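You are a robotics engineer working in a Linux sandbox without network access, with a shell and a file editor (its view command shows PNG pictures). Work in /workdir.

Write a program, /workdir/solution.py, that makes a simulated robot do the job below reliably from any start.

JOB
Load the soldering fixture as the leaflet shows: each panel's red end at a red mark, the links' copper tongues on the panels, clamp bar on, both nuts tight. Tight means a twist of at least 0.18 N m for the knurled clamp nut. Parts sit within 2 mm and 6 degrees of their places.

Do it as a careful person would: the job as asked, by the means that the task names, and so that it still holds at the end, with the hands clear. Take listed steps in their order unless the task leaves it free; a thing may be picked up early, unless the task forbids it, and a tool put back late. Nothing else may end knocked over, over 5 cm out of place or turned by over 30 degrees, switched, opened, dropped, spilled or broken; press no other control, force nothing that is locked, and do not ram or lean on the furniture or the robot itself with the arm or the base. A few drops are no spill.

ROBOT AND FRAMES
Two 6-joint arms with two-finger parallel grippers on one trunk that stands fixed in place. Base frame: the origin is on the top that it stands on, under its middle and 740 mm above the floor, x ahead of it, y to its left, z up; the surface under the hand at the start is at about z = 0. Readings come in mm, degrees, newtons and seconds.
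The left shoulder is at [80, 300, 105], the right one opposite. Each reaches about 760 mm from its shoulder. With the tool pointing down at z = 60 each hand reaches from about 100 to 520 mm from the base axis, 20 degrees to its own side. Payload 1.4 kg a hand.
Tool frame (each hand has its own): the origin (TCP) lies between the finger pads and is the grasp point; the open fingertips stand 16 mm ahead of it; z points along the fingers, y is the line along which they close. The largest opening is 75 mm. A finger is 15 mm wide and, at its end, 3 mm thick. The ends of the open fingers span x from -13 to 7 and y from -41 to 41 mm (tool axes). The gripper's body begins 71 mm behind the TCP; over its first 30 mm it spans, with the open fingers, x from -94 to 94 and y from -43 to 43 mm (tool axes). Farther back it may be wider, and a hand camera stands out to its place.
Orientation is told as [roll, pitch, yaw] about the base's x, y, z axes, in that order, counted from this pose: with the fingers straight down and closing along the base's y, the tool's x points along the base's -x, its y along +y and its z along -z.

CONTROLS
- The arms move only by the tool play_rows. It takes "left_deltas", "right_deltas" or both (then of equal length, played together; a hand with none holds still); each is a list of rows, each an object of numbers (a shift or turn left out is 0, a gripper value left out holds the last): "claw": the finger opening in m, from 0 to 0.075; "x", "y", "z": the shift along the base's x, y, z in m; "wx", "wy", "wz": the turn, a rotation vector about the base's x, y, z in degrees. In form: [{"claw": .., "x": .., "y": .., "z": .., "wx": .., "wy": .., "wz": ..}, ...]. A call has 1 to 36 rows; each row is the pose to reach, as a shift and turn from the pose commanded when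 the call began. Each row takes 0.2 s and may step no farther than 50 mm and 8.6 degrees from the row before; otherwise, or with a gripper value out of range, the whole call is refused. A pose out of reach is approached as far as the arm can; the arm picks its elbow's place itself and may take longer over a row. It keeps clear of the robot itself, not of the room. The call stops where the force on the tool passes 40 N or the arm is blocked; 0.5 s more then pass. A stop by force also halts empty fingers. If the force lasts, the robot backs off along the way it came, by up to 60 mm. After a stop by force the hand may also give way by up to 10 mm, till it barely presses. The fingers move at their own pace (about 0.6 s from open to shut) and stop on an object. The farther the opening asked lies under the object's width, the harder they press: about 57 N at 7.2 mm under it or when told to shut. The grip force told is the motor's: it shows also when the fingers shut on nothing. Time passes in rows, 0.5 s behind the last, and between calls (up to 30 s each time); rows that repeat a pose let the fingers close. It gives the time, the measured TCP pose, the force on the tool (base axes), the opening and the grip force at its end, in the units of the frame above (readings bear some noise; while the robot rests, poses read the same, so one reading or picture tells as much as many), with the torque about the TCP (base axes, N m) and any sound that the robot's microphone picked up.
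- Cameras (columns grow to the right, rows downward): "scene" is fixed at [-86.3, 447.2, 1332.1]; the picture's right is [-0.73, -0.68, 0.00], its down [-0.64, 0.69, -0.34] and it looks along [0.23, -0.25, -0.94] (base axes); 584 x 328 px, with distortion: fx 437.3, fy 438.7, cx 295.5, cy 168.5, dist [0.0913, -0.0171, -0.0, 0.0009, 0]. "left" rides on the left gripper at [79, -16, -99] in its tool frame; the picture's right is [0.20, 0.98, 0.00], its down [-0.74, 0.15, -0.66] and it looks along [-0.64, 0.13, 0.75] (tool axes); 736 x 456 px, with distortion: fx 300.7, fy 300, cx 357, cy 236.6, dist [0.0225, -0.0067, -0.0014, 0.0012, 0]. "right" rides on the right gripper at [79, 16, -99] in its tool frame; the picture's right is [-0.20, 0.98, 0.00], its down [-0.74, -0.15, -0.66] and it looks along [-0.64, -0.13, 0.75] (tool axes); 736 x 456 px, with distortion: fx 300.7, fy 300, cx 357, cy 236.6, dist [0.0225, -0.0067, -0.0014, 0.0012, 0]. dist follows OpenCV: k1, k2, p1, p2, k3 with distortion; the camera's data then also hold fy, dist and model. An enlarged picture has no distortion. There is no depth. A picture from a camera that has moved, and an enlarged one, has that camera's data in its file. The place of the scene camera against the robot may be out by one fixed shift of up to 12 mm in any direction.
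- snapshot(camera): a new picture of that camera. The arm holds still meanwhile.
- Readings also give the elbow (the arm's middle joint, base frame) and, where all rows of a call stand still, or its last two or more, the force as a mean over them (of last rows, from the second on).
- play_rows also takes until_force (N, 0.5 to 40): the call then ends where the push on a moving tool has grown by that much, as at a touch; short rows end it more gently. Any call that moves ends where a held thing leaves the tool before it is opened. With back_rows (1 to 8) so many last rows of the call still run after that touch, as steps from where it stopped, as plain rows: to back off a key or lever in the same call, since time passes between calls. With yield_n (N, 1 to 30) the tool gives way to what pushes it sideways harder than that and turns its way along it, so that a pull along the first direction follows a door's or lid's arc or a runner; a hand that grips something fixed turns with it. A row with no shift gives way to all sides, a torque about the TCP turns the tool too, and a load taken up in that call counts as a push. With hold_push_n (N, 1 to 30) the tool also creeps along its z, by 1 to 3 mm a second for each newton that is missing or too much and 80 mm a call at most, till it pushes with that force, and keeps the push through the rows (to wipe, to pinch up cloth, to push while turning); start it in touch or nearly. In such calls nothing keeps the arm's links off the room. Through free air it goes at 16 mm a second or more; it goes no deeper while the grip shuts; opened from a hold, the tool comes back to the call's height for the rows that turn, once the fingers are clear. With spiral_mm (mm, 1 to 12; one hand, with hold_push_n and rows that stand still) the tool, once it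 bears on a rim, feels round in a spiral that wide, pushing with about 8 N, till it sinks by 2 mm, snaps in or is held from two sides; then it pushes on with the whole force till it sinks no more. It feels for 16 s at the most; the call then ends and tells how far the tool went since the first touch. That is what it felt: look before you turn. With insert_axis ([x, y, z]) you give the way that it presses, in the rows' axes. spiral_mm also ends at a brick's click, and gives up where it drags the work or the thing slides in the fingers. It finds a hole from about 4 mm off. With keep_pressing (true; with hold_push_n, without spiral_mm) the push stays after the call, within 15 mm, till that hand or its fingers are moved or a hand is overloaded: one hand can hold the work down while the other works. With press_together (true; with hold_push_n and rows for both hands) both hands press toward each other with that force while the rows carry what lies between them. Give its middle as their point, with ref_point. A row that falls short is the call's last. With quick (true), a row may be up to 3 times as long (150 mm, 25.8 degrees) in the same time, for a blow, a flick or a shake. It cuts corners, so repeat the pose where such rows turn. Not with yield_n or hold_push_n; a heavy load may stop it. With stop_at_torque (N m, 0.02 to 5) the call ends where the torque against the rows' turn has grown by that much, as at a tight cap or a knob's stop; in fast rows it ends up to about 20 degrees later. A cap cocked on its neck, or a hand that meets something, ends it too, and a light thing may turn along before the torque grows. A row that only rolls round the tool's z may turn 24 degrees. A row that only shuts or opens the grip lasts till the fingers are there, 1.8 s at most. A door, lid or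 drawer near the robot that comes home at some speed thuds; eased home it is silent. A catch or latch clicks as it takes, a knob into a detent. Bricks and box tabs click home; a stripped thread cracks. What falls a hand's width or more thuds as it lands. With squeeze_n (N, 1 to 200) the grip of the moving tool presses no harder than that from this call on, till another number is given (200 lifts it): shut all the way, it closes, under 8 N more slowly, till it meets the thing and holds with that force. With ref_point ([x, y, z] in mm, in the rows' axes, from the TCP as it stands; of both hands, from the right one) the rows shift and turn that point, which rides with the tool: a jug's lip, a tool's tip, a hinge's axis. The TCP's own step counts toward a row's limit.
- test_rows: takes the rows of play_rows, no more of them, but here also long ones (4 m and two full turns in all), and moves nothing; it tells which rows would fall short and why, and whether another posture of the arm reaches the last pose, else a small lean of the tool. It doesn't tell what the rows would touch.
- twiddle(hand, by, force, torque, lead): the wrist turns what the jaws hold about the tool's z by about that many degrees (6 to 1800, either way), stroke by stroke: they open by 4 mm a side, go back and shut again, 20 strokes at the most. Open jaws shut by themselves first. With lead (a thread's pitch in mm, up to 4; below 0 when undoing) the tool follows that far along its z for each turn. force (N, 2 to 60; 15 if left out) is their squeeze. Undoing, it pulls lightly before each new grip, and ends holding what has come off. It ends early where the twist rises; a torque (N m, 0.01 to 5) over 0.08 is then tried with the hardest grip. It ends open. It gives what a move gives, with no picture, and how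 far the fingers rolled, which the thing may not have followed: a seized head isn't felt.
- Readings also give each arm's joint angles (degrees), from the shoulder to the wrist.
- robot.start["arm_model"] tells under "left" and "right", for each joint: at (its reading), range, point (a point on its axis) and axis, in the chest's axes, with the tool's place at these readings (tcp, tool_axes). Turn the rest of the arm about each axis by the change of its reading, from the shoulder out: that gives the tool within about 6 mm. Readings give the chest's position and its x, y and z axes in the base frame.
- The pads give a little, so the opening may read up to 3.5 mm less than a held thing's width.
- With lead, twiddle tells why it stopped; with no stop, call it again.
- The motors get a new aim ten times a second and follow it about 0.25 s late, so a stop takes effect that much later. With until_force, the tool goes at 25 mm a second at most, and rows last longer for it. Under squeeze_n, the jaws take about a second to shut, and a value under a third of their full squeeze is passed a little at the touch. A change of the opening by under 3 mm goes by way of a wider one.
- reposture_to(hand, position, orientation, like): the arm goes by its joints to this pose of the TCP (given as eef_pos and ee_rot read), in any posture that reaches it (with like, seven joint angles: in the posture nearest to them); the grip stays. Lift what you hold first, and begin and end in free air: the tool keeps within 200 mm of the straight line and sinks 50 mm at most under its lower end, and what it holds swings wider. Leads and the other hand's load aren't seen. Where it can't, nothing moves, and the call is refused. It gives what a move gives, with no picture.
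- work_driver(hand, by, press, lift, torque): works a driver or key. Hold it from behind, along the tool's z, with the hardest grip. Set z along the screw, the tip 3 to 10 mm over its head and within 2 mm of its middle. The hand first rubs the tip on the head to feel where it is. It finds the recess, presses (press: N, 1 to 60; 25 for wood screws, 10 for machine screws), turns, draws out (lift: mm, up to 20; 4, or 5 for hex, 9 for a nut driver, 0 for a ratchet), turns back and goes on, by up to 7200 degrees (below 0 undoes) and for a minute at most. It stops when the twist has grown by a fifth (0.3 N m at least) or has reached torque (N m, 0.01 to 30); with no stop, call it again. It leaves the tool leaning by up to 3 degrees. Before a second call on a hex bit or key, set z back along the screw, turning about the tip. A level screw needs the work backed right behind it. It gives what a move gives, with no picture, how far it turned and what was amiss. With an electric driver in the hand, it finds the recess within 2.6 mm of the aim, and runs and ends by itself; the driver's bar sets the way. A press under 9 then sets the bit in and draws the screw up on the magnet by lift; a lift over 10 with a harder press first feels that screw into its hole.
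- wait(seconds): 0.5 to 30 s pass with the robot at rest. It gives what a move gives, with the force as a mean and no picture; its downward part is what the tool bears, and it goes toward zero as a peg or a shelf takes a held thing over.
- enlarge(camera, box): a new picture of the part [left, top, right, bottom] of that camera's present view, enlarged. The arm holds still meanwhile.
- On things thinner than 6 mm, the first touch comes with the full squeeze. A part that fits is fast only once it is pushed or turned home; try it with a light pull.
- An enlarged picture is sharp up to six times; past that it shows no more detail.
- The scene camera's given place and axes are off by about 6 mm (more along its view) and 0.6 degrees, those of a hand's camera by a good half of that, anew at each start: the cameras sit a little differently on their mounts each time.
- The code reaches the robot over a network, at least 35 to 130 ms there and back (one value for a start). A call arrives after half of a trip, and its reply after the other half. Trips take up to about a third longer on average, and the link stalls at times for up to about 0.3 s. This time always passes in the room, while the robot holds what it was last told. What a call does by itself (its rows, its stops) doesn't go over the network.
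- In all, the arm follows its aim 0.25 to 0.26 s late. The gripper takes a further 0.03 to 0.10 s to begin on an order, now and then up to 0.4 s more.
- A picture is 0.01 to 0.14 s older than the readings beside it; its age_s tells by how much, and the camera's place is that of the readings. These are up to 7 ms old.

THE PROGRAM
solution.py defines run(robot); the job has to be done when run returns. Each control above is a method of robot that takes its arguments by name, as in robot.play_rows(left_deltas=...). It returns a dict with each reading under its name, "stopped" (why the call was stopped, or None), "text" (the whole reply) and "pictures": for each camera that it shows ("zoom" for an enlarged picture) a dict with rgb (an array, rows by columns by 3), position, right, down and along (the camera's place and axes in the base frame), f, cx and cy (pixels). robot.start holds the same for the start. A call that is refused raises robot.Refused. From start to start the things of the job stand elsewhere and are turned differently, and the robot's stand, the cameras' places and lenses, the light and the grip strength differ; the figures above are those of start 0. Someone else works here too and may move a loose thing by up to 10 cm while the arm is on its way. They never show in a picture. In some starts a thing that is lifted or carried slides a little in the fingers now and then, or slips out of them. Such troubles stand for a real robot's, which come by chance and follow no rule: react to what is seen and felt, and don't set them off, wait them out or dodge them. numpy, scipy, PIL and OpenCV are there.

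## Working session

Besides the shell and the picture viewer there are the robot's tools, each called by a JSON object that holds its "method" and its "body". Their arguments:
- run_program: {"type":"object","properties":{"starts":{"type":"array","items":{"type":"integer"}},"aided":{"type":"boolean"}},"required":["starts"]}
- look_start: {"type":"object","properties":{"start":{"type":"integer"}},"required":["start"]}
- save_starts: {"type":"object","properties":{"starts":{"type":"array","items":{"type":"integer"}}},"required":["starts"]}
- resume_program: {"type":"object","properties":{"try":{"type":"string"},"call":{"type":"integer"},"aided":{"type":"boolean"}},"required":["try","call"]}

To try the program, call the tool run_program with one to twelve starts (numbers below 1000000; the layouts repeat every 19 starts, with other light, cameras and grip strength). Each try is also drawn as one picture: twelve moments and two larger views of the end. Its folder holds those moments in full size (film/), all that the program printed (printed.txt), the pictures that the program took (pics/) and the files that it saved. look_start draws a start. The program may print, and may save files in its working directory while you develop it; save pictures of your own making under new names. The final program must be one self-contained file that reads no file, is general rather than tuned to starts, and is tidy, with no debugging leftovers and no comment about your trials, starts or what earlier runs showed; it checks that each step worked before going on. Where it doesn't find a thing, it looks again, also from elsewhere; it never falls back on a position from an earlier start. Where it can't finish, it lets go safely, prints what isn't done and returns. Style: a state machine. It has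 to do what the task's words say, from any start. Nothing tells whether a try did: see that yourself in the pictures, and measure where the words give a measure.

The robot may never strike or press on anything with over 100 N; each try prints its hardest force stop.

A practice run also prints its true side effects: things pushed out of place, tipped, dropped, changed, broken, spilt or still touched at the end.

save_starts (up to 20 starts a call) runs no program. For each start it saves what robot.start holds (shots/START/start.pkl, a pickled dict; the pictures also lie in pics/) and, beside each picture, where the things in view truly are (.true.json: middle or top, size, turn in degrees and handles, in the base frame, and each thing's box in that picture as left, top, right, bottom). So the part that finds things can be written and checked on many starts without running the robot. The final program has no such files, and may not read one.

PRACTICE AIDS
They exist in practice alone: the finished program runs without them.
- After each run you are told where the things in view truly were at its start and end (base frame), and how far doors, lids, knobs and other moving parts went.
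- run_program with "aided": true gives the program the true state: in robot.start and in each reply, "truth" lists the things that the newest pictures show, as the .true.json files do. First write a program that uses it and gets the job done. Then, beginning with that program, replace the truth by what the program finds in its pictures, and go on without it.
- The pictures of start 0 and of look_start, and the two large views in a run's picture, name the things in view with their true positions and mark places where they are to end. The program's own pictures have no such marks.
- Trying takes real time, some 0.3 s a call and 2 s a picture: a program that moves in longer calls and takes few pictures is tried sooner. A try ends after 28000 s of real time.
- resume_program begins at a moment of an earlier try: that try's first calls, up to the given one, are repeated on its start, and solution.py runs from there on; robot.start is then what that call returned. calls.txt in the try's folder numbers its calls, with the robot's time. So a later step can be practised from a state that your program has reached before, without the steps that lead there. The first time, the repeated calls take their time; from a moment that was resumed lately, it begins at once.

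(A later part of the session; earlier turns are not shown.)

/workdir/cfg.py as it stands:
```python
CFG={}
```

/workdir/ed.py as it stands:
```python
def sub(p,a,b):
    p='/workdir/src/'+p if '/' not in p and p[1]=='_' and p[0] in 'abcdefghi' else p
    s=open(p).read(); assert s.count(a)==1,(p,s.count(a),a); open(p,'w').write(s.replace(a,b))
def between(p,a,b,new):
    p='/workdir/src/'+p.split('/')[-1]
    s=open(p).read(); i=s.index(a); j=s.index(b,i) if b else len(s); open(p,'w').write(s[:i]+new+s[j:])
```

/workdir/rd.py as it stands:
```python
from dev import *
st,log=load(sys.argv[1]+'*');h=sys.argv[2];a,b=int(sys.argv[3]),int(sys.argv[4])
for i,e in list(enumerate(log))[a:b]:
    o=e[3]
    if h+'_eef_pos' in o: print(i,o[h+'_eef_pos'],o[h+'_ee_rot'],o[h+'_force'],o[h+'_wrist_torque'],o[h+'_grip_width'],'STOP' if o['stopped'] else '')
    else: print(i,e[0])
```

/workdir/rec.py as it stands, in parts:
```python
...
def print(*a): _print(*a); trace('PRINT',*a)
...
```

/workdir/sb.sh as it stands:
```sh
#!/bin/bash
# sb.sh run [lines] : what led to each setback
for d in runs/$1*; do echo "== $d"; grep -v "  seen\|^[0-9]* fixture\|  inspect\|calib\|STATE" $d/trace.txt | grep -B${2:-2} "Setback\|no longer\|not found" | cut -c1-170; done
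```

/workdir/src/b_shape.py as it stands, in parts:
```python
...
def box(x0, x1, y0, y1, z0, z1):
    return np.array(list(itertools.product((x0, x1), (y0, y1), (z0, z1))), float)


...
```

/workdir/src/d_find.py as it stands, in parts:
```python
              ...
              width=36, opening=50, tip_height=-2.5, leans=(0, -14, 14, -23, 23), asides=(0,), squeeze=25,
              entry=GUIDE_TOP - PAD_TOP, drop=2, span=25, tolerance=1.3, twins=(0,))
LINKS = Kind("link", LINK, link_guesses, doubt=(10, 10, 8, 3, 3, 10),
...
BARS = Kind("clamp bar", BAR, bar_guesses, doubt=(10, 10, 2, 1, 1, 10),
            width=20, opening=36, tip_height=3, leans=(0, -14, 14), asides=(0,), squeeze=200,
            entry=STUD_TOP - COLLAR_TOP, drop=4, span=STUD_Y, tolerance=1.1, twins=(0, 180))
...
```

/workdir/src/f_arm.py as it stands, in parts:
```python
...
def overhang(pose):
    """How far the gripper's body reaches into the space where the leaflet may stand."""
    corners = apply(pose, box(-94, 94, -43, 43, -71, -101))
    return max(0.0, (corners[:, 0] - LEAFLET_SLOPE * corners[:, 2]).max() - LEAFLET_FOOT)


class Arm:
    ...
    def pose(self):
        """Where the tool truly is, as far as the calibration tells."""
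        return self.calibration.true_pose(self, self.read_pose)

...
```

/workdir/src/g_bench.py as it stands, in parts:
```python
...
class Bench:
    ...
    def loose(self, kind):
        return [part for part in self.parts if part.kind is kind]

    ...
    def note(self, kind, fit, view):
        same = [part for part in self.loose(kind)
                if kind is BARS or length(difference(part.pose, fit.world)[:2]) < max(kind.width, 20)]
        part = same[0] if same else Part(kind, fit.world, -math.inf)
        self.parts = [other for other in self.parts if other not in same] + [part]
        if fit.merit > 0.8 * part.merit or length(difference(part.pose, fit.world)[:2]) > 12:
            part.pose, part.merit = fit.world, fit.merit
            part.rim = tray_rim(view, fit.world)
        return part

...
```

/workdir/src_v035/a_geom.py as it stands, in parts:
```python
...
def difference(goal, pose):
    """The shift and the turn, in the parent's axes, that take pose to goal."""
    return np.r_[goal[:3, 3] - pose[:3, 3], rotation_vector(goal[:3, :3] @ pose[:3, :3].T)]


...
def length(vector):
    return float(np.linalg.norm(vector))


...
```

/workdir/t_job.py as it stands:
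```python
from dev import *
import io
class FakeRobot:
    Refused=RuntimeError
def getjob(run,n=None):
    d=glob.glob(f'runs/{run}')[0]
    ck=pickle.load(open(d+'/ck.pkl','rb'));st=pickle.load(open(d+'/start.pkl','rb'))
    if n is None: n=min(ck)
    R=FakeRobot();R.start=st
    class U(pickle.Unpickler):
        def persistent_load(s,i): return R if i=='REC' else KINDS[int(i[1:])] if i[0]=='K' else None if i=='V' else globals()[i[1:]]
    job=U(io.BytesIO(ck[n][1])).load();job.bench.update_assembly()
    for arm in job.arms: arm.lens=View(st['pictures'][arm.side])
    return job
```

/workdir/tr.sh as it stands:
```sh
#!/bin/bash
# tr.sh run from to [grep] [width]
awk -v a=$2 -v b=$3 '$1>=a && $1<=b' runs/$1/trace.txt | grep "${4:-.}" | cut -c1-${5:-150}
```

{"method": "run_program", "body": {"starts": [31,32,33,34,35,36], "aided": true}}

```text
start 31: the program ran to its end; ended at 782 s after 577 calls; force stops 0; side effects: none; picture: runs/051_start31/film.png
truly, at the start (base frame, mm): red-tipped solar panel middle [218.0, 309.0, 17.0], turned -106.0 degrees; red-tipped solar panel middle [194.0, 221.0, 17.0], turned 74.0 degrees; red-tipped solar panel middle [280.0, 292.0, 17.0], turned 74.0 degrees; red-tipped solar panel middle [255.0, 204.0, 17.0], turned -106.0 degrees; red-tipped solar panel middle [329.0, 231.0, 17.0], turned -106.0 degrees; tab link middle [218.0, -378.0, 15.0], turned -111.0 degrees; tab link middle [180.0, -477.0, 15.0], turned -111.0 degrees; tab link middle [269.0, -398.0, 15.0], turned -111.0 degrees; tab link middle [231.0, -497.0, 15.0], turned -111.0 degrees; clamp bar middle [396.0, -84.0, 6.0], turned -110.0 degrees; knurled clamp nut middle [369.0, -285.0, 8.0], turned 164.0 degrees; knurled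 clamp nut middle [315.0, -512.0, 12.0], turned 37.0 degrees; panel rest middle [268.0, 248.0, 8.0], turned -106.0 degrees; black parts tray middle [253.0, -448.0, 5.0], turned -111.0 degrees; leaflet middle [591.0, -58.0, 133.0], turned -90.0 degrees
truly, at the end (base frame, mm): red-tipped solar panel middle [262.0, -90.0, 22.0], turned 0.0 degrees; red-tipped solar panel middle [262.0, -206.0, 22.0], turned 0.0 degrees; red-tipped solar panel middle [262.0, -148.0, 22.0], turned -180.0 degrees; red-tipped solar panel middle [262.0, 26.0, 22.0], turned 0.0 degrees; red-tipped solar panel middle [262.0, -32.0, 22.0], turned 180.0 degrees; tab link middle [296.0, -3.0, 23.0], turned -90.0 degrees; tab link middle [227.0, -177.0, 23.0], turned 90.0 degrees; tab link middle [296.0, -119.0, 23.0], turned -90.0 degrees; tab link middle [228.0, -61.0, 23.0], turned 90.0 degrees; clamp bar middle [263.0, -90.0, 29.0], turned -90.0 degrees; knurled clamp nut middle [262.0, 68.0, 43.0], turned 99.0 degrees; knurled clamp nut middle [262.0, -248.0, 43.0], turned 31.0 degrees; black parts tray middle [253.0, -448.0, 5.0], turned -111.0 degrees; panel rest middle [268.0, 248.0, 8.0], turned -106.0 degrees
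The fixture is loaded and both nuts are tight.
real s 1550 cpu 91 calls 577

start 32: the program ran to its end; ended at 896 s after 955 calls; force stops 0; side effects: none; picture: runs/051_start32/film.png
truly, at the start (base frame, mm): red-tipped solar panel middle [252.0, 362.0, 17.0], turned -55.0 degrees; red-tipped solar panel middle [304.0, 286.0, 17.0], turned 125.0 degrees; red-tipped solar panel middle [304.0, 398.0, 17.0], turned 125.0 degrees; red-tipped solar panel middle [357.0, 323.0, 17.0], turned -55.0 degrees; red-tipped solar panel middle [383.0, 397.0, 17.0], turned -55.0 degrees; tab link middle [182.0, -292.0, 15.0], turned -96.0 degrees; tab link middle [228.0, -439.0, 15.0], turned 165.0 degrees; tab link middle [237.0, -298.0, 15.0], turned -96.0 degrees; tab link middle [198.0, -389.0, 15.0], turned 22.0 degrees; clamp bar middle [364.0, -28.0, 6.0], turned 80.0 degrees; knurled clamp nut middle [449.0, -226.0, 8.0], turned 75.0 degrees; knurled clamp nut middle [433.0, -350.0, 8.0], turned -1.0 degrees; panel rest middle [330.0, 361.0, 8.0], turned -55.0 degrees; black parts tray middle [234.0, -351.0, 5.0], turned -96.0 degrees; leaflet middle [589.0, 29.0, 133.0], turned -92.0 degrees
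truly, at the end (base frame, mm): red-tipped solar panel middle [262.0, 126.0, 22.0], turned 0.0 degrees; red-tipped solar panel middle [262.0, -48.0, 22.0], turned 180.0 degrees; red-tipped solar panel middle [262.0, 68.0, 22.0], turned 180.0 degrees; red-tipped solar panel middle [262.0, 10.0, 22.0], turned 0.0 degrees; red-tipped solar panel middle [262.0, -106.0, 22.0], turned 0.0 degrees; tab link middle [296.0, -19.0, 23.0], turned -90.0 degrees; tab link middle [228.0, -77.0, 23.0], turned 90.0 degrees; tab link middle [297.0, 97.0, 23.0], turned -90.0 degrees; tab link middle [228.0, 39.0, 23.0], turned 90.0 degrees; clamp bar middle [262.0, 10.0, 29.0], turned 90.0 degrees; knurled clamp nut middle [262.0, 168.0, 43.0], turned 82.0 degrees; knurled clamp nut middle [262.0, -148.0, 43.0], turned 83.0 degrees; black parts tray middle [234.0, -351.0, 5.0], turned -96.0 degrees; panel rest middle [330.0, 361.0, 8.0], turned -55.0 degrees
The fixture is loaded and both nuts are tight.
real s 2074 cpu 154 calls 955

start 33: the program ran to its end; ended at 795 s after 654 calls; force stops 0; side effects: none; picture: runs/051_start33/film.png
truly, at the start (base frame, mm): red-tipped solar panel middle [237.0, 240.0, 17.0], turned -115.0 degrees; red-tipped solar panel middle [198.0, 156.0, 17.0], turned 65.0 degrees; red-tipped solar panel middle [295.0, 213.0, 17.0], turned 65.0 degrees; red-tipped solar panel middle [256.0, 130.0, 17.0], turned -115.0 degrees; red-tipped solar panel middle [334.0, 145.0, 17.0], turned -115.0 degrees; tab link middle [127.0, -494.0, 15.0], turned -85.0 degrees; tab link middle [166.0, -586.0, 15.0], turned 171.0 degrees; tab link middle [217.0, -472.0, 15.0], turned -52.0 degrees; tab link middle [347.0, -582.0,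 11.0], turned -174.0 degrees; clamp bar middle [356.0, -219.0, 6.0], turned -84.0 degrees; knurled clamp nut middle [345.0, -459.0, 8.0], turned -7.0 degrees; knurled clamp nut middle [430.0, -570.0, 8.0], turned 51.0 degrees; black parts tray middle [189.0, -542.0, 5.0], turned -85.0 degrees; panel rest middle [276.0, 171.0, 8.0], turned -115.0 degrees
truly, at the end (base frame, mm): red-tipped solar panel middle [262.0, -74.0, 22.0], turned 0.0 degrees; red-tipped solar panel middle [262.0, -190.0, 22.0], turned 0.0 degrees; red-tipped solar panel middle [262.0, -306.0, 22.0], turned 0.0 degrees; red-tipped solar panel middle [262.0, -248.0, 22.0], turned 180.0 degrees; red-tipped solar panel middle [262.0, -132.0, 22.0], turned 179.0 degrees; tab link middle [228.0, -161.0, 23.0], turned 90.0 degrees; tab link middle [297.0, -103.0, 23.0], turned -90.0 degrees; tab link middle [228.0, -277.0, 23.0], turned 90.0 degrees; tab link middle [297.0, -219.0, 23.0], turned -90.0 degrees; clamp bar middle [263.0, -190.0, 29.0], turned -90.0 degrees; knurled clamp nut middle [262.0, -32.0, 43.0], turned -54.0 degrees; knurled clamp nut middle [262.0, -348.0, 43.0], turned -72.0 degrees; black parts tray middle [189.0, -542.0, 5.0], turned -85.0 degrees; panel rest middle [276.0, 171.0, 8.0], turned -115.0 degrees; leaflet middle [557.0, -249.0, 133.0], turned -92.0 degrees
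The fixture is loaded and both nuts are tight.
real s 1601 cpu 94 calls 654

start 34: the program ran to its end; ended at 796 s after 620 calls; force stops 0; side effects: none; picture: runs/051_start34/film.png
truly, at the start (base frame, mm): red-tipped solar panel middle [217.0, 354.0, 17.0], turned -88.0 degrees; red-tipped solar panel middle [220.0, 262.0, 17.0], turned 92.0 degrees; red-tipped solar panel middle [281.0, 356.0, 17.0], turned 92.0 degrees; red-tipped solar panel middle [284.0, 264.0, 17.0], turned -88.0 degrees; red-tipped solar panel middle [346.0, 312.0, 17.0], turned -88.0 degrees; tab link middle [252.0, -321.0, 15.0], turned 91.0 degrees; tab link middle [171.0, -235.0, 11.0], turned -31.0 degrees; tab link middle [326.0, -282.0, 15.0], turned -88.0 degrees; tab link middle [329.0, -387.0, 15.0], turned -88.0 degrees; clamp bar middle [396.0, 31.0, 6.0], turned 80.0 degrees; knurled clamp nut middle [376.0, -183.0, 8.0], turned -44.0 degrees; knurled clamp nut middle [398.0, -333.0, 12.0], turned -2.0 degrees; black parts tray middle [329.0, -334.0, 5.0], turned -88.0 degrees; panel rest middle [283.0, 310.0, 8.0], turned -88.0 degrees; leaflet middle [576.0, -100.0, 133.0], turned -86.0 degrees
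truly, at the end (base frame, mm): red-tipped solar panel middle [262.0, -48.0, 22.0], turned 180.0 degrees; red-tipped solar panel middle [262.0, 126.0, 22.0], turned 0.0 degrees; red-tipped solar panel middle [262.0, 68.0, 22.0], turned -180.0 degrees; red-tipped solar panel middle [262.0, -106.0, 22.0], turned 0.0 degrees; red-tipped solar panel middle [262.0, 10.0, 22.0], turned 0.0 degrees; tab link middle [228.0, 39.0, 23.0], turned 90.0 degrees; tab link middle [228.0, -77.0, 23.0], turned 90.0 degrees; tab link middle [296.0, -19.0, 23.0], turned -90.0 degrees; tab link middle [297.0, 97.0, 23.0], turned -90.0 degrees; clamp bar middle [262.0, 10.0, 29.0], turned 90.0 degrees; knurled clamp nut middle [262.0, -148.0, 43.0], turned 38.0 degrees; knurled clamp nut middle [262.0, 168.0, 43.0], turned -156.0 degrees; black parts tray middle [329.0, -334.0, 5.0], turned -88.0 degrees; panel rest middle [283.0, 310.0, 8.0], turned -88.0 degrees
Setback with the clamp bar: no clamp bar is within reach.
The fixture is loaded and both nuts are tight.
real s 1647 cpu 97 calls 620

start 35: the program ran to its end; ended at 1079 s after 947 calls; force stops 0; side effects: none; picture: runs/051_start35/film.png
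truly, at the start (base frame, mm): red-tipped solar panel middle [227.0, 239.0, 17.0], turned -118.0 degrees; red-tipped solar panel middle [183.0, 158.0, 17.0], turned 62.0 degrees; red-tipped solar panel middle [284.0, 209.0, 17.0], turned 62.0 degrees; red-tipped solar panel middle [240.0, 128.0, 17.0], turned -118.0 degrees; red-tipped solar panel middle [318.0, 138.0, 17.0], turned -118.0 degrees; tab link middle [146.0, -439.0, 16.0], turned -90.0 degrees; tab link middle [149.0, -585.0, 15.0], turned -90.0 degrees; tab link middle [208.0, -472.0, 15.0], turned 31.0 degrees; tab link middle [244.0, -593.0, 15.0], turned 26.0 degrees; clamp bar middle [414.0, -186.0, 6.0], turned 102.0 degrees; knurled clamp nut middle [404.0, -436.0, 8.0], turned 158.0 degrees; knurled clamp nut middle [349.0, -431.0, 8.0], turned -50.0 degrees; panel rest middle [262.0, 168.0, 8.0], turned -118.0 degrees; leaflet middle [596.0, -190.0, 133.0], turned -90.0 degrees; black parts tray middle [207.0, -532.0, 5.0], turned -90.0 degrees
truly, at the end (base frame, mm): red-tipped solar panel middle [262.0, -74.0, 22.0], turned 0.0 degrees; red-tipped solar panel middle [262.0, -190.0, 22.0], turned 0.0 degrees; red-tipped solar panel middle [262.0, -306.0, 22.0], turned 0.0 degrees; red-tipped solar panel middle [262.0, -248.0, 22.0], turned 180.0 degrees; red-tipped solar panel middle [262.0, -132.0, 22.0], turned 180.0 degrees; tab link middle [227.0, -277.0, 23.0], turned 90.0 degrees; tab link middle [227.0, -161.0, 23.0], turned 90.0 degrees; tab link middle [297.0, -103.0, 23.0], turned -90.0 degrees; tab link middle [296.0, -219.0, 23.0], turned -90.0 degrees; clamp bar middle [263.0, -191.0, 29.0], turned 90.0 degrees; knurled clamp nut middle [262.0, -32.0, 43.0], turned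 93.0 degrees; knurled clamp nut middle [262.0, -348.0, 43.0], turned -99.0 degrees; black parts tray middle [208.0, -525.0, 5.0], turned -89.0 degrees; panel rest middle [262.0, 168.0, 8.0], turned -118.0 degrees
Setback with the panel 3: the part does not go into its place.
The fixture is loaded and both nuts are tight.
real s 2226 cpu 90 calls 947

start 36: the program ran to its end; ended at 787 s after 585 calls; force stops 0; side effects: none; picture: runs/051_start36/film.png
truly, at the start (base frame, mm): red-tipped solar panel middle [321.0, 181.0, 17.0], turned -94.0 degrees; red-tipped solar panel middle [315.0, 89.0, 17.0], turned 86.0 degrees; red-tipped solar panel middle [385.0, 177.0, 17.0], turned 86.0 degrees; red-tipped solar panel middle [379.0, 85.0, 17.0], turned -94.0 degrees; red-tipped solar panel middle [446.0, 127.0, 17.0], turned -94.0 degrees; tab link middle [221.0, -495.0, 15.0], turned -17.0 degrees; tab link middle [178.0, -585.0, 15.0], turned -96.0 degrees; tab link middle [365.0, -377.0, 11.0], turned -14.0 degrees; tab link middle [242.0, -620.0, 15.0], turned 136.0 degrees; clamp bar middle [400.0, -163.0, 6.0], turned -97.0 degrees; knurled clamp nut middle [322.0, -476.0, 12.0], turned 73.0 degrees; knurled clamp nut middle [450.0, -521.0, 8.0], turned 173.0 degrees; leaflet middle [569.0, -205.0, 133.0], turned -96.0 degrees; panel rest middle [382.0, 131.0, 8.0], turned -94.0 degrees; black parts tray middle [240.0, -538.0, 5.0], turned -96.0 degrees
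truly, at the end (base frame, mm): red-tipped solar panel middle [262.0, -74.0, 22.0], turned 0.0 degrees; red-tipped solar panel middle [262.0, -190.0, 22.0], turned 0.0 degrees; red-tipped solar panel middle [262.0, -132.0, 22.0], turned 180.0 degrees; red-tipped solar panel middle [262.0, -248.0, 22.0], turned 180.0 degrees; red-tipped solar panel middle [262.0, -306.0, 22.0], turned 0.0 degrees; tab link middle [296.0, -219.0, 23.0], turned -90.0 degrees; tab link middle [227.0, -161.0, 23.0], turned 90.0 degrees; tab link middle [228.0, -277.0, 23.0], turned 90.0 degrees; tab link middle [297.0, -103.0, 23.0], turned -90.0 degrees; clamp bar middle [263.0, -190.0, 29.0], turned -90.0 degrees; knurled clamp nut middle [262.0, -348.0, 43.0], turned 28.0 degrees; knurled clamp nut middle [262.0, -32.0, 43.0], turned 124.0 degrees; black parts tray middle [240.0, -538.0, 5.0], turned -96.0 degrees; panel rest middle [382.0, 131.0, 8.0], turned -94.0 degrees; leaflet middle [569.0, -205.0, 133.0], turned -96.0 degrees
The fixture is loaded and both nuts are tight.
real s 1620 cpu 100 calls 585
```

```bash
cd /workdir; python3 mv.py 051 | cut -c1-150; ./sb.sh 051 2
```

```text
== runs/051_start31
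== runs/051_start32
== runs/051_start33
  270-295 tab link [217.0, -472.0, 15.0] -52.0 -> [295.0, -216.0, 49.0] -90.0 tilt 1 d 270 hand 169
  538-540 leaflet [546.0, -218.0, 133.0] -96.0 -> [557.0, -249.0, 133.0] -92.0 tilt 0 d 33 hand 335
== runs/051_start34
== runs/051_start35
  458-463 black parts tray [207.0, -532.0, 5.0] -90.0 -> [204.0, -528.0, 12.0] -90.0 tilt 3 d 9 hand 110
  463-492 black parts tray [204.0, -528.0, 12.0] -90.0 -> [206.0, -532.0, 5.0] -90.0 tilt 0 d 8 hand 103
  622-639 black parts tray [205.0, -529.0, 5.0] -90.0 -> [208.0, -525.0, 5.0] -89.0 tilt 0 d 5 hand 103
== runs/051_start36
== runs/051_start31
== runs/051_start32
== runs/051_start33
== runs/051_start34
317 unchecked []
317 plan clamp bar None
317 PRINT Setback with the clamp bar: no clamp bar is within reach.
== runs/051_start35
167 held v166 (264.4 -189.5 31.9 y-179.9 t0.3) sh0.94 n153 m133 d[-0.1 -0. 0.2 0. 0.5 0. ]
167 seat [ 0.7 -1. 12.2 -0.3 -0. -0.1] 1.25 [-0.6 3.3 -0.3]
168 PRINT Setback with the panel 3: the part does not go into its place.
== runs/051_start36
```

```bash
cd /workdir && python3 rd.py 051_start33 right 534 541 | cut -c1-110; python3 rd.py 051_start33 left 536 539 | cut -c1-110; ./tr.sh 051_start35 95 168 "seat\|push\|plan" 100 | head -36; grep "seen clamp" runs/051_start34/trace.txt | cut -c1-100 | head -12; grep "plan \|STATE TIGHTEN\|STATE VERIFY" runs/051_start32/trace.txt | cut -c1-140 | grep -v VERIFY
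```

```text
534 [270.2, -38.2, 56.2] [3.0, 0.9, 140.3] [0.2, 0.8, 0.7] [0.01, -0.01, 0.01] 42.5 
535 [270.3, -38.3, 56.2] [3.0, 0.9, 140.3] [0.5, 0.6, -1.0] [0.01, -0.01, -0.01] 52.4 
536 [268.7, -38.7, 76.1] [2.9, 1.0, 138.2] [-1.4, -5.0, -2.9] [0.04, -0.03, 0.05] 52.4 
537 enlarge
538 [434.3, -562.1, 81.1] [1.4, 0.6, 78.1] [-3.5, 2.5, -2.2] [-0.01, -0.03, 0.02] 74.5 
539 snapshot
540 [431.5, -567.1, 38.3] [2.6, 0.0, 78.1] [2.1, -0.7, 0.2] [-0.02, 0.06, -0.01] 43.2 
536 [247.1, 489.7, 138.5] [0.4, 2.1, -45.0] [0.5, -0.6, 0.7] [0.01, 0.0, 0.0] 75.1 
537 enlarge
538 [247.1, 489.8, 138.5] [0.4, 2.1, -45.0] [-0.2, 0.3, 0.4] [0.01, 0.0, -0.03] 75.1 
95 push [0.2 0.1 2.7 0. 0.3 0. ] -7.50 [-1. 2.7 0.3]
97 seat [ 1.9 1. 14.3 0. -0.2 0. ] 2.21 [ 0.2 0.9 -1.1]
99 seat [ 0.1 1.1 11.2 0.1 -0.2 0.1] 1.11 [-1. -0.9 -0.4]
101 seat [ 0.4 -0.5 5.2 -0.4 -0.6 0. ] 0.65 [-1.1 3.8 -0.4]
103 push [-0.5 0.2 2.3 0.3 -0.1 -0. ] -1.50 [ 1.2 -3.1 3.2]
105 push [-0.6 0.2 2.3 0.4 -0. -0. ] -3.50 [0.4 0.8 0.8]
107 push [-0.6 0.3 2.4 0.3 0.3 -0.1] -5.50 [-0.3 0.4 0.5]
109 push [-0.5 0.2 2.3 -0. 0.4 -0.1] -7.50 [ 0.8 -7.4 3.6]
111 seat [ 0.9 -0.9 10.1 -0.8 0.1 0.1] 1.30 [ 0. 0.9 -0.2]
113 push [ 0.2 -0.5 2.5 -0.4 0. 0.1] -1.50 [-0.2 -3.4 1.4]
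115 push [ 0.2 -0.4 2.8 0.4 0. 0.1] -3.50 [ 0.3 -6. 3.9]
117 push [ 0.2 -0.2 2.7 0.2 0. -0.2] -5.50 [-1.1 1.4 2.1]
119 push [-0.1 0.3 2.4 -0.3 -0. -0.1] -7.50 [-1.4 10.6 1.1]
121 seat [-0.7 0.4 11.2 -0.3 -0. 0. ] 0.83 [ 1.4 -2.6 -0.7]
123 seat [-0.3 -1.3 5.3 -0.6 -0.2 -0. ] 1.35 [ 1.5 -6.6 0.8]
125 push [ 0.2 0.3 2.8 0.5 -0.1 0. ] -1.50 [ 1.7 -9.6 1.4]
127 push [ 0.2 0.3 2.8 0.5 -0.1 0. ] -3.50 [-0.5 -2.4 1.7]
129 push [-0.1 0.2 2.7 0.4 0. 0. ] -5.50 [-1.4 2.7 1.2]
131 push [-0.1 0.3 2.6 0.3 -0. 0. ] -7.50 [ 0.2 -0.3 2.7]
133 seat [ 0.2 -1.1 11.1 -0.8 -0.1 -0. ] 1.11 [-0.2 2.1 -1.4]
135 seat [-0. 0.1 8.4 -0.5 -0.3 -0. ] 0.09 [ 0.5 -2. -0.3]
137 push [-0.2 0.3 2.6 0.4 0.2 -0. ] -1.50 [ 0.2 -3.3 1.4]
139 push [-0.2 0.3 2.6 0.4 0.2 -0. ] -3.50 [-0.4 -0.7 0.9]
141 push [-0.2 0.3 2.5 0.1 0.1 0. ] -5.50 [ 0.7 -1.9 1.4]
143 push [-0.2 0.3 2.5 0.1 0.1 -0. ] -7.50 [ 0.6 -7.6 3.5]
145 seat [-0. -0.6 11.3 -0.6 0.1 -0. ] 0.59 [ 0.6 -1.4 1.1]
147 seat [ 0.3 -1. 7. -0.7 -0.1 -0. ] 1.09 [ 0.2 -2.4 0.9]
149 push [ 0.3 0.3 2.8 0.3 -0.1 0.1] -1.50 [ 0.5 -8.6 2.9]
151 push [ 0.3 0.3 2.8 0.3 -0. 0.1] -3.50 [ 0.1 -3.7 1.9]
153 push [0.2 0.3 2.9 0.2 0.4 0. ] -5.50 [-0.6 -0.6 2.1]
155 push [0.2 0.3 2.9 0.2 0.4 0. ] -7.50 [-1.2 5.5 2. ]
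157 seat [ 0.7 0.8 9.5 -0.4 -0.3 -0.3] 1.23 [-0.6 0.3 -1.1]
159 push [ 0.2 -0.1 2.4 -0.1 -0.4 -0.3] -1.50 [ 0.3 -5.9 1.5]
161 push [-0.1 -0. 2.4 0. -0.4 -0. ] -3.50 [-0.3 1.9 1. ]
163 push [-0.5 0.2 2.5 0.2 0.3 0.3] -5.50 [ 0. -4.2 2.9]
165 push [-0.5 0.2 2.5 0.2 0.5 0.2] -7.50 [-0.3 -4.2 4.5]
11   seen clamp bar v10 (398.6 31.1 -1.6 y78.9 t0.3) sh1.00 n138 m137
16   seen clamp bar v15 (398.9 31.2 -1.7 y79.6 t0.3) sh1.00 n113 m113
18   seen clamp bar v17 (399.9 36.0 -0.5 y80.2 t0.2) sh0.95 n62 m56
20   seen clamp bar v19 (399.6 33.8 -0.7 y79.8 t0.6) sh0.97 n62 m57
22   seen clamp bar v21 (401.3 32.7 -1.4 y79.8 t0.3) sh1.00 n101 m101
24   seen clamp bar v23 (400.7 31.4 -1.6 y78.6 t0.2) sh0.97 n28 m26
26   seen clamp bar v25 (399.4 33.0 0.1 y80.1 t0.2) sh0.99 n148 m146
29   seen clamp bar v28 (394.0 30.9 -1.0 y79.3 t0.5) sh1.00 n84 m83
49   seen clamp bar v48 (396.1 32.0 -0.6 y80.0 t0.2) sh1.00 n52 m52
69   seen clamp bar v68 (396.4 30.5 -0.4 y80.2 t0.4) sh1.00 n104 m104
142   seen clamp bar v141 (394.2 27.2 0.4 y80.3 t0.3) sh1.00 n49 m49
185   seen clamp bar v184 (397.9 26.7 0.6 y79.8 t0.3) sh1.00 n43 m43
29 plan panel 1 left (252.3 361.1 13.6 y124.9 t0.7)->(263.9 126.7 20.0 y179.9 t0.0) lean0 True c1
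50 plan panel 3 left (358.4 322.7 12.7 y124.8 t0.5)->(263.4 9.8 20.0 y179.9 t0.0) lean0 True c2
69 plan panel 5 left (383.2 398.4 16.0 y125.0 t0.3)->(263.2 -106.2 20.0 y179.9 t0.0) lean14 True c9
96 plan panel 2 left (304.2 398.8 14.5 y-55.0 t0.3)->(262.7 67.8 20.0 y0.1 t0.0) lean0 True c2
115 plan panel 4 left (305.1 287.1 14.5 y-54.8 t0.6)->(262.8 -48.3 20.0 y0.1 t0.0) lean0 True c2
165 plan link between panels 1 and 2 right (240.8 -297.0 8.9 y84.5 t1.6)->(302.4 96.7 12.0 y90.1 t0.0) lean14 True c11
242 plan link between panels 3 and 4 right (188.0 -292.3 5.1 y84.6 t0.9)->(302.5 -18.2 12.0 y90.2 t0.0) lean0 True c5
317 plan link between panels 2 and 3 right (194.9 -380.6 9.8 y-157.5 t1.8)->(222.8 39.9 12.0 y-89.9 t0.0) lean0 True c2
354 plan link between panels 4 and 5 right (225.1 -444.7 7.9 y-14.9 t1.8)->(380.0 -260.0 0.0 y90.0 t0.0) lean0 False c6
372 plan link between panels 4 and 5 right (380.0 -260.0 0.0 y90.0 t0.0)->(222.8 -76.0 12.0 y-89.9 t0.0) lean0 True c1
413 plan clamp bar left (368.2 -15.3 -1.4 y80.5 t1.0)->(262.3 10.9 23.0 y90.1 t0.0) lean0 True c8
502 plan nut beside panel 1 right (450.4 -227.5 1.7 y0.0 t0.7)->(160.0 60.0 0.0 y90.0 t0.0) lean0 False c28
665 plan nut beside panel 1 left (160.0 60.0 0.0 y-90.0 t0.0)->(262.0 168.9 35.0 y60.1 t0.0) lean0 True c9
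727 STATE TIGHTEN
821 plan nut beside panel 5 right (433.2 -351.8 1.5 y0.6 t1.2)->(262.7 -146.8 35.0 y120.1 t0.0) lean0 True c11
840 STATE TIGHTEN
```

```bash
cd /workdir && ./tr.sh 051_start34 186 330 "seen clamp\|plan clamp" 130; python3 - <<'P'
from t_job import *
job=getjob('051_start34',317);Arm.meets_body=lambda s,p:False
bar=job.bench.loose(BARS)[0];print(bar.pose[:3,3],bar.merit)
P
```

```text
228   seen clamp bar v227 (556.4 -338.3 23.5 y92.8 t0.4) sh0.83 n39 m21
317 plan clamp bar None
324   seen clamp bar v323 (397.1 32.4 -0.8 y80.1 t0.5) sh1.00 n49 m49
324 plan clamp bar right (397.1 32.4 -0.8 y80.1 t0.5)->(263.3 11.7 23.0 y90.0 t0.0) lean14 True c11
327   seen clamp bar v326 (397.2 31.7 1.8 y80.1 t0.2) sh1.00 n175 m172
[ 556.43 -338.26   23.5 ] 21.35566767483059
```

```bash
cd /workdir && python3 - <<'P'
from ed import *
sub('src/g_bench.py','''if fit.merit > 0.8 * part.merit or length(difference(part.pose, fit.world)[:2]) > 12:''','''if fit.merit > 0.8 * part.merit or fit.merit > 30 and length(difference(part.pose, fit.world)[:2]) > 12:''')
sub('src/f_arm.py','box(-94, 94, -43, 43, -71, -101)','box(-94, 94, -72, 72, -71, -101)')
sub('src/d_find.py','drop=2, span=25','drop=3.8, span=25')
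P
./build.sh cfg.py rec.py
```

```text
2070 solution.py
```

{"method": "run_program", "body": {"starts": [37,38,42,44,45,25], "aided": true}}

```text
start 37: the program ran to its end; ended at 763 s after 535 calls; force stops 0; side effects: none; picture: runs/052_start37/film.png
truly, at the start (base frame, mm): red-tipped solar panel middle [263.0, 354.0, 17.0], turned -64.0 degrees; red-tipped solar panel middle [303.0, 272.0, 17.0], turned 116.0 degrees; red-tipped solar panel middle [320.0, 383.0, 17.0], turned 116.0 degrees; red-tipped solar panel middle [361.0, 300.0, 17.0], turned -64.0 degrees; red-tipped solar panel middle [398.0, 370.0, 17.0], turned -64.0 degrees; tab link middle [248.0, -243.0, 15.0], turned -104.0 degrees; tab link middle [302.0, -257.0, 15.0], turned -104.0 degrees; tab link middle [292.0, -380.0, 15.0], turned 16.0 degrees; clamp bar middle [424.0, 27.0, 6.0], turned -95.0 degrees; knurled clamp nut middle [449.0, -236.0, 8.0], turned 103.0 degrees; knurled clamp nut middle [359.0, -385.0, 12.0], turned 88.0 degrees; panel rest middle [340.0, 341.0, 8.0], turned -64.0 degrees; black parts tray middle [291.0, -309.0, 5.0], turned -104.0 degrees; leaflet middle [589.0, -10.0, 133.0], turned -92.0 degrees
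truly, at the end (base frame, mm): red-tipped solar panel middle [262.0, 126.0, 22.0], turned 0.0 degrees; red-tipped solar panel middle [262.0, -48.0, 22.0], turned 180.0 degrees; red-tipped solar panel middle [262.0, 68.0, 22.0], turned -180.0 degrees; red-tipped solar panel middle [262.0, 10.0, 22.0], turned 0.0 degrees; red-tipped solar panel middle [262.0, -106.0, 22.0], turned 0.0 degrees; tab link middle [227.0, -77.0, 23.0], turned 90.0 degrees; tab link middle [296.0, 97.0, 23.0], turned -90.0 degrees; tab link middle [297.0, -19.0, 23.0], turned -90.0 degrees; tab link middle [227.0, 39.0, 23.0], turned 90.0 degrees; clamp bar middle [262.0, 10.0, 29.0], turned -90.0 degrees; knurled clamp nut middle [262.0, 168.0, 43.0], turned 41.0 degrees; knurled clamp nut middle [262.0, -148.0, 43.0], turned 100.0 degrees; panel rest middle [340.0, 341.0, 8.0], turned -64.0 degrees; black parts tray middle [291.0, -309.0, 5.0], turned -104.0 degrees
The fixture is loaded and both nuts are tight.
real s 1643 cpu 99 calls 535

start 38: the program ran to its end; ended at 477 s after 810 calls; force stops 0; side effects: none; picture: runs/052_start38/film.png
truly, at the start (base frame, mm): red-tipped solar panel middle [200.0, 389.0, 17.0], turned -91.0 degrees; red-tipped solar panel middle [198.0, 297.0, 17.0], turned 89.0 degrees; red-tipped solar panel middle [264.0, 388.0, 17.0], turned 89.0 degrees; red-tipped solar panel middle [262.0, 296.0, 17.0], turned -91.0 degrees; red-tipped solar panel middle [327.0, 341.0, 17.0], turned -91.0 degrees; tab link middle [104.0, -30.0, 11.0], turned -92.0 degrees; tab link middle [137.0, -188.0, 11.0], turned 110.0 degrees; tab link middle [289.0, -180.0, 15.0], turned -174.0 degrees; tab link middle [306.0, -321.0,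 15.0], turned -95.0 degrees; clamp bar middle [394.0, 85.0, 6.0], turned 93.0 degrees; knurled clamp nut middle [369.0, -176.0, 12.0], turned 41.0 degrees; knurled clamp nut middle [352.0, -354.0, 12.0], turned 58.0 degrees; black parts tray middle [314.0, -268.0, 5.0], turned -95.0 degrees; panel rest middle [263.0, 342.0, 8.0], turned -91.0 degrees; leaflet middle [596.0, 60.0, 133.0], turned -90.0 degrees
truly, at the end (base frame, mm): red-tipped solar panel middle [262.0, 2.0, 22.0], turned -180.0 degrees; red-tipped solar panel middle [262.0, 118.0, 22.0], turned -180.0 degrees; red-tipped solar panel middle [262.0, 176.0, 22.0], turned 0.0 degrees; red-tipped solar panel middle [262.0, -56.0, 22.0], turned 0.0 degrees; red-tipped solar panel middle [262.0, 60.0, 22.0], turned 0.0 degrees; tab link middle [297.0, 147.0, 23.0], turned -90.0 degrees; tab link middle [137.0, -188.0, 11.0], turned 110.0 degrees; tab link middle [296.0, 31.0, 23.0], turned -90.0 degrees; tab link middle [227.0, 89.0, 23.0], turned 90.0 degrees; clamp bar middle [394.0, 85.0, 6.0], turned 93.0 degrees; knurled clamp nut middle [369.0, -176.0, 12.0], turned 41.0 degrees; knurled clamp nut middle [352.0, -354.0, 12.0], turned 58.0 degrees; panel rest middle [263.0, 342.0, 8.0], turned -91.0 degrees; black parts tray middle [314.0, -268.0, 5.0], turned -95.0 degrees
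Setback with the link between panels 4 and 5: the part lies otherwise than it seemed to.
Setback with the link between panels 4 and 5: the part lies otherwise than it seemed to.
Setback with the link between panels 4 and 5: the part lies otherwise than it seemed to.
Setback with the link between panels 4 and 5: the left hand cannot get there.
Setback with the link between panels 4 and 5: the part lies otherwise than it seemed to.
Setback with the link between panels 4 and 5: the part lies otherwise than it seemed to.
Setback with the link between panels 4 and 5: the part lies otherwise than it seemed to.
Setback with the link between panels 4 and 5: the part lies otherwise than it seemed to.
Setback with the link between panels 4 and 5: the part lies otherwise than it seemed to.
Setback with the link between panels 4 and 5: the part lies otherwise than it seemed to.
Setback with the link between panels 4 and 5: the part lies otherwise than it seemed to.
Not done: link between panels 4 and 5, clamp bar, nut beside panel 1, nut beside panel 5.
real s 1064 cpu 57 calls 810

start 42: the program ran to its end; ended at 890 s after 743 calls; force stops 0; side effects: none; picture: runs/052_start42/film.png
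truly, at the start (base frame, mm): red-tipped solar panel middle [304.0, 369.0, 17.0], turned -106.0 degrees; red-tipped solar panel middle [279.0, 281.0, 17.0], turned 74.0 degrees; red-tipped solar panel middle [366.0, 352.0, 17.0], turned 74.0 degrees; red-tipped solar panel middle [340.0, 263.0, 17.0], turned -106.0 degrees; red-tipped solar panel middle [414.0, 290.0, 17.0], turned -106.0 degrees; tab link middle [215.0, -342.0, 15.0], turned 67.0 degrees; tab link middle [172.0, -453.0, 11.0], turned 54.0 degrees; tab link middle [265.0, -289.0, 15.0], turned -79.0 degrees; tab link middle [293.0, -437.0, 15.0], turned -173.0 degrees; clamp bar middle [438.0, -122.0, 6.0], turned 93.0 degrees; knurled clamp nut middle [347.0, -311.0, 12.0], turned 155.0 degrees; knurled clamp nut middle [397.0, -397.0, 10.0], turned 118.0 degrees; panel rest middle [353.0, 308.0, 8.0], turned -106.0 degrees; black parts tray middle [277.0, -341.0, 5.0], turned -79.0 degrees; leaflet middle [586.0, -20.0, 133.0], turned -91.0 degrees
truly, at the end (base frame, mm): red-tipped solar panel middle [262.0, -106.0, 22.0], turned 0.0 degrees; red-tipped solar panel middle [262.0, 126.0, 22.0], turned 0.0 degrees; red-tipped solar panel middle [262.0, 68.0, 22.0], turned 180.0 degrees; red-tipped solar panel middle [262.0, 10.0, 22.0], turned 0.0 degrees; red-tipped solar panel middle [262.0, -48.0, 22.0], turned -180.0 degrees; tab link middle [296.0, -19.0, 23.0], turned -90.0 degrees; tab link middle [297.0, 97.0, 23.0], turned -90.0 degrees; tab link middle [228.0, 39.0, 23.0], turned 90.0 degrees; tab link middle [228.0, -77.0, 23.0], turned 90.0 degrees; clamp bar middle [262.0, 10.0, 29.0], turned 90.0 degrees; knurled clamp nut middle [262.0, -148.0, 43.0], turned 147.0 degrees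; knurled clamp nut middle [262.0, 168.0, 43.0], turned 62.0 degrees; black parts tray middle [277.0, -341.0, 5.0], turned -79.0 degrees; panel rest middle [353.0, 308.0, 8.0], turned -106.0 degrees
Setback with the link between panels 1 and 2: the part is not where it was.
Setback with the link between panels 1 and 2: the part is not where it was.
Setback with the nut beside panel 1: the part is not where it was.
The fixture is loaded and both nuts are tight.
real s 2201 cpu 126 calls 743

start 44: the program ran to its end; ended at 1056 s after 1045 calls; force stops 0; side effects: none; picture: runs/052_start44/film.png
truly, at the start (base frame, mm): red-tipped solar panel middle [81.0, 550.0, 17.0], turned -52.0 degrees; red-tipped solar panel middle [137.0, 477.0, 17.0], turned 128.0 degrees; red-tipped solar panel middle [131.0, 589.0, 17.0], turned 128.0 degrees; red-tipped solar panel middle [187.0, 516.0, 17.0], turned -52.0 degrees; red-tipped solar panel middle [210.0, 591.0, 17.0], turned -52.0 degrees; tab link middle [183.0, -114.0, 15.0], turned 90.0 degrees; tab link middle [169.0, -206.0, 15.0], turned -85.0 degrees; tab link middle [214.0, 9.0, 11.0], turned 7.0 degrees; tab link middle [224.0, -202.0, 15.0], turned -85.0 degrees; clamp bar middle [352.0, 237.0, 6.0], turned -95.0 degrees; knurled clamp nut middle [283.0, -131.0, 12.0], turned -49.0 degrees; knurled clamp nut middle [380.0, -141.0, 8.0], turned 17.0 degrees; leaflet middle [559.0, 92.0, 133.0], turned -85.0 degrees; black parts tray middle [222.0, -149.0, 5.0], turned -85.0 degrees; panel rest middle [159.0, 552.0, 8.0], turned -52.0 degrees
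truly, at the end (base frame, mm): red-tipped solar panel middle [262.0, 152.0, 22.0], turned -180.0 degrees; red-tipped solar panel middle [262.0, 94.0, 22.0], turned 0.0 degrees; red-tipped solar panel middle [262.0, 210.0, 22.0], turned 0.0 degrees; red-tipped solar panel middle [262.0, 326.0, 22.0], turned 0.0 degrees; red-tipped solar panel middle [262.0, 268.0, 21.0], turned 180.0 degrees; tab link middle [228.0, 239.0, 23.0], turned 90.0 degrees; tab link middle [297.0, 297.0, 23.0], turned -90.0 degrees; tab link middle [297.0, 181.0, 23.0], turned -90.0 degrees; tab link middle [227.0, 123.0, 23.0], turned 89.0 degrees; clamp bar middle [262.0, 210.0, 29.0], turned -90.0 degrees; knurled clamp nut middle [262.0, 368.0, 43.0], turned -118.0 degrees; knurled clamp nut middle [262.0, 52.0, 43.0], turned -48.0 degrees; panel rest middle [159.0, 552.0, 8.0], turned -52.0 degrees; black parts tray middle [222.0, -149.0, 5.0], turned -85.0 degrees
Setback with the link between panels 1 and 2: the part does not go into its place.
Setback with the link between panels 1 and 2: the part is not where it was.
Setback with the link between panels 3 and 4: the part does not go into its place.
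Setback with the nut beside panel 1: the part does not go into its place.
The fixture is loaded and both nuts are tight.
real s 2663 cpu 165 calls 1045

start 45: the program ran to its end; ended at 763 s after 622 calls; force stops 0; side effects: none; picture: runs/052_start45/film.png
truly, at the start (base frame, mm): red-tipped solar panel middle [187.0, 237.0, 17.0], turned -78.0 degrees; red-tipped solar panel middle [206.0, 147.0, 17.0], turned 102.0 degrees; red-tipped solar panel middle [250.0, 250.0, 17.0], turned 102.0 degrees; red-tipped solar panel middle [269.0, 160.0, 17.0], turned -78.0 degrees; red-tipped solar panel middle [322.0, 218.0, 17.0], turned -78.0 degrees; tab link middle [228.0, -411.0, 15.0], turned -65.0 degrees; tab link middle [153.0, -540.0, 11.0], turned -34.0 degrees; tab link middle [293.0, -316.0, 15.0], turned 137.0 degrees; tab link middle [290.0, -454.0, 15.0], turned -88.0 degrees; clamp bar middle [368.0, -95.0, 6.0], turned -89.0 degrees; knurled clamp nut middle [451.0, -470.0, 8.0], turned 179.0 degrees; knurled clamp nut middle [334.0, -471.0, 12.0], turned -103.0 degrees; black parts tray middle [291.0, -401.0, 5.0], turned -88.0 degrees; panel rest middle [259.0, 205.0, 8.0], turned -78.0 degrees
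truly, at the end (base frame, mm): red-tipped solar panel middle [262.0, -90.0, 22.0], turned 0.0 degrees; red-tipped solar panel middle [262.0, -206.0, 22.0], turned 0.0 degrees; red-tipped solar panel middle [262.0, -32.0, 22.0], turned -180.0 degrees; red-tipped solar panel middle [262.0, 26.0, 22.0], turned 0.0 degrees; red-tipped solar panel middle [262.0, -148.0, 22.0], turned -180.0 degrees; tab link middle [228.0, -61.0, 23.0], turned 90.0 degrees; tab link middle [227.0, -177.0, 23.0], turned 90.0 degrees; tab link middle [296.0, -3.0, 23.0], turned -90.0 degrees; tab link middle [296.0, -119.0, 23.0], turned -90.0 degrees; clamp bar middle [262.0, -90.0, 29.0], turned -90.0 degrees; knurled clamp nut middle [262.0, 68.0, 43.0], turned 146.0 degrees; knurled clamp nut middle [262.0, -248.0, 43.0], turned -123.0 degrees; black parts tray middle [291.0, -401.0, 5.0], turned -88.0 degrees; panel rest middle [259.0, 205.0, 8.0], turned -78.0 degrees; leaflet middle [542.0, -143.0, 133.0], turned -87.0 degrees
The fixture is loaded and both nuts are tight.
real s 1845 cpu 90 calls 622

start 25: the program ran to its end; ended at 1123 s after 1019 calls; force stops 0; side effects: none; picture: runs/052_start25/film.png
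truly, at the start (base frame, mm): red-tipped solar panel middle [81.0, 550.0, 17.0], turned -52.0 degrees; red-tipped solar panel middle [137.0, 477.0, 17.0], turned 128.0 degrees; red-tipped solar panel middle [131.0, 589.0, 17.0], turned 128.0 degrees; red-tipped solar panel middle [187.0, 516.0, 17.0], turned -52.0 degrees; red-tipped solar panel middle [210.0, 591.0, 17.0], turned -52.0 degrees; tab link middle [183.0, -114.0, 15.0], turned 90.0 degrees; tab link middle [169.0, -206.0, 15.0], turned -85.0 degrees; tab link middle [214.0, 9.0, 11.0], turned 7.0 degrees; tab link middle [224.0, -202.0, 15.0], turned -85.0 degrees; clamp bar middle [352.0, 237.0, 6.0], turned -95.0 degrees; knurled clamp nut middle [283.0, -131.0, 12.0], turned -49.0 degrees; knurled clamp nut middle [380.0, -141.0, 8.0], turned 17.0 degrees; leaflet middle [559.0, 92.0, 133.0], turned -85.0 degrees; black parts tray middle [222.0, -149.0, 5.0], turned -85.0 degrees; panel rest middle [159.0, 552.0, 8.0], turned -52.0 degrees
truly, at the end (base frame, mm): red-tipped solar panel middle [262.0, 152.0, 22.0], turned 180.0 degrees; red-tipped solar panel middle [262.0, 326.0, 22.0], turned 0.0 degrees; red-tipped solar panel middle [262.0, 210.0, 22.0], turned 0.0 degrees; red-tipped solar panel middle [261.0, 94.0, 22.0], turned 0.0 degrees; red-tipped solar panel middle [262.0, 268.0, 22.0], turned 180.0 degrees; tab link middle [297.0, 297.0, 23.0], turned -90.0 degrees; tab link middle [227.0, 123.0, 23.0], turned 90.0 degrees; tab link middle [228.0, 239.0, 23.0], turned 90.0 degrees; tab link middle [296.0, 181.0, 23.0], turned -90.0 degrees; clamp bar middle [263.0, 209.0, 29.0], turned -90.0 degrees; knurled clamp nut middle [262.0, 368.0, 43.0], turned 118.0 degrees; knurled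 clamp nut middle [262.0, 52.0, 43.0], turned -44.0 degrees; panel rest middle [159.0, 552.0, 8.0], turned -52.0 degrees; black parts tray middle [222.0, -149.0, 5.0], turned -85.0 degrees
Setback with the link between panels 1 and 2: the part does not go into its place.
Setback with the clamp bar: the right arm was stopped in row 1 (left hand): the held thing left the tool; the commanded pose is now the measured one.
Setback with the clamp bar: the part is not where it was.
Setback with the clamp bar: the part is not where it was.
Setback with the clamp bar: the bar's end is not seen.
Setback with the clamp bar: the bar's end is not seen.
The fixture is loaded and both nuts are tight.
real s 2680 cpu 170 calls 1019
```

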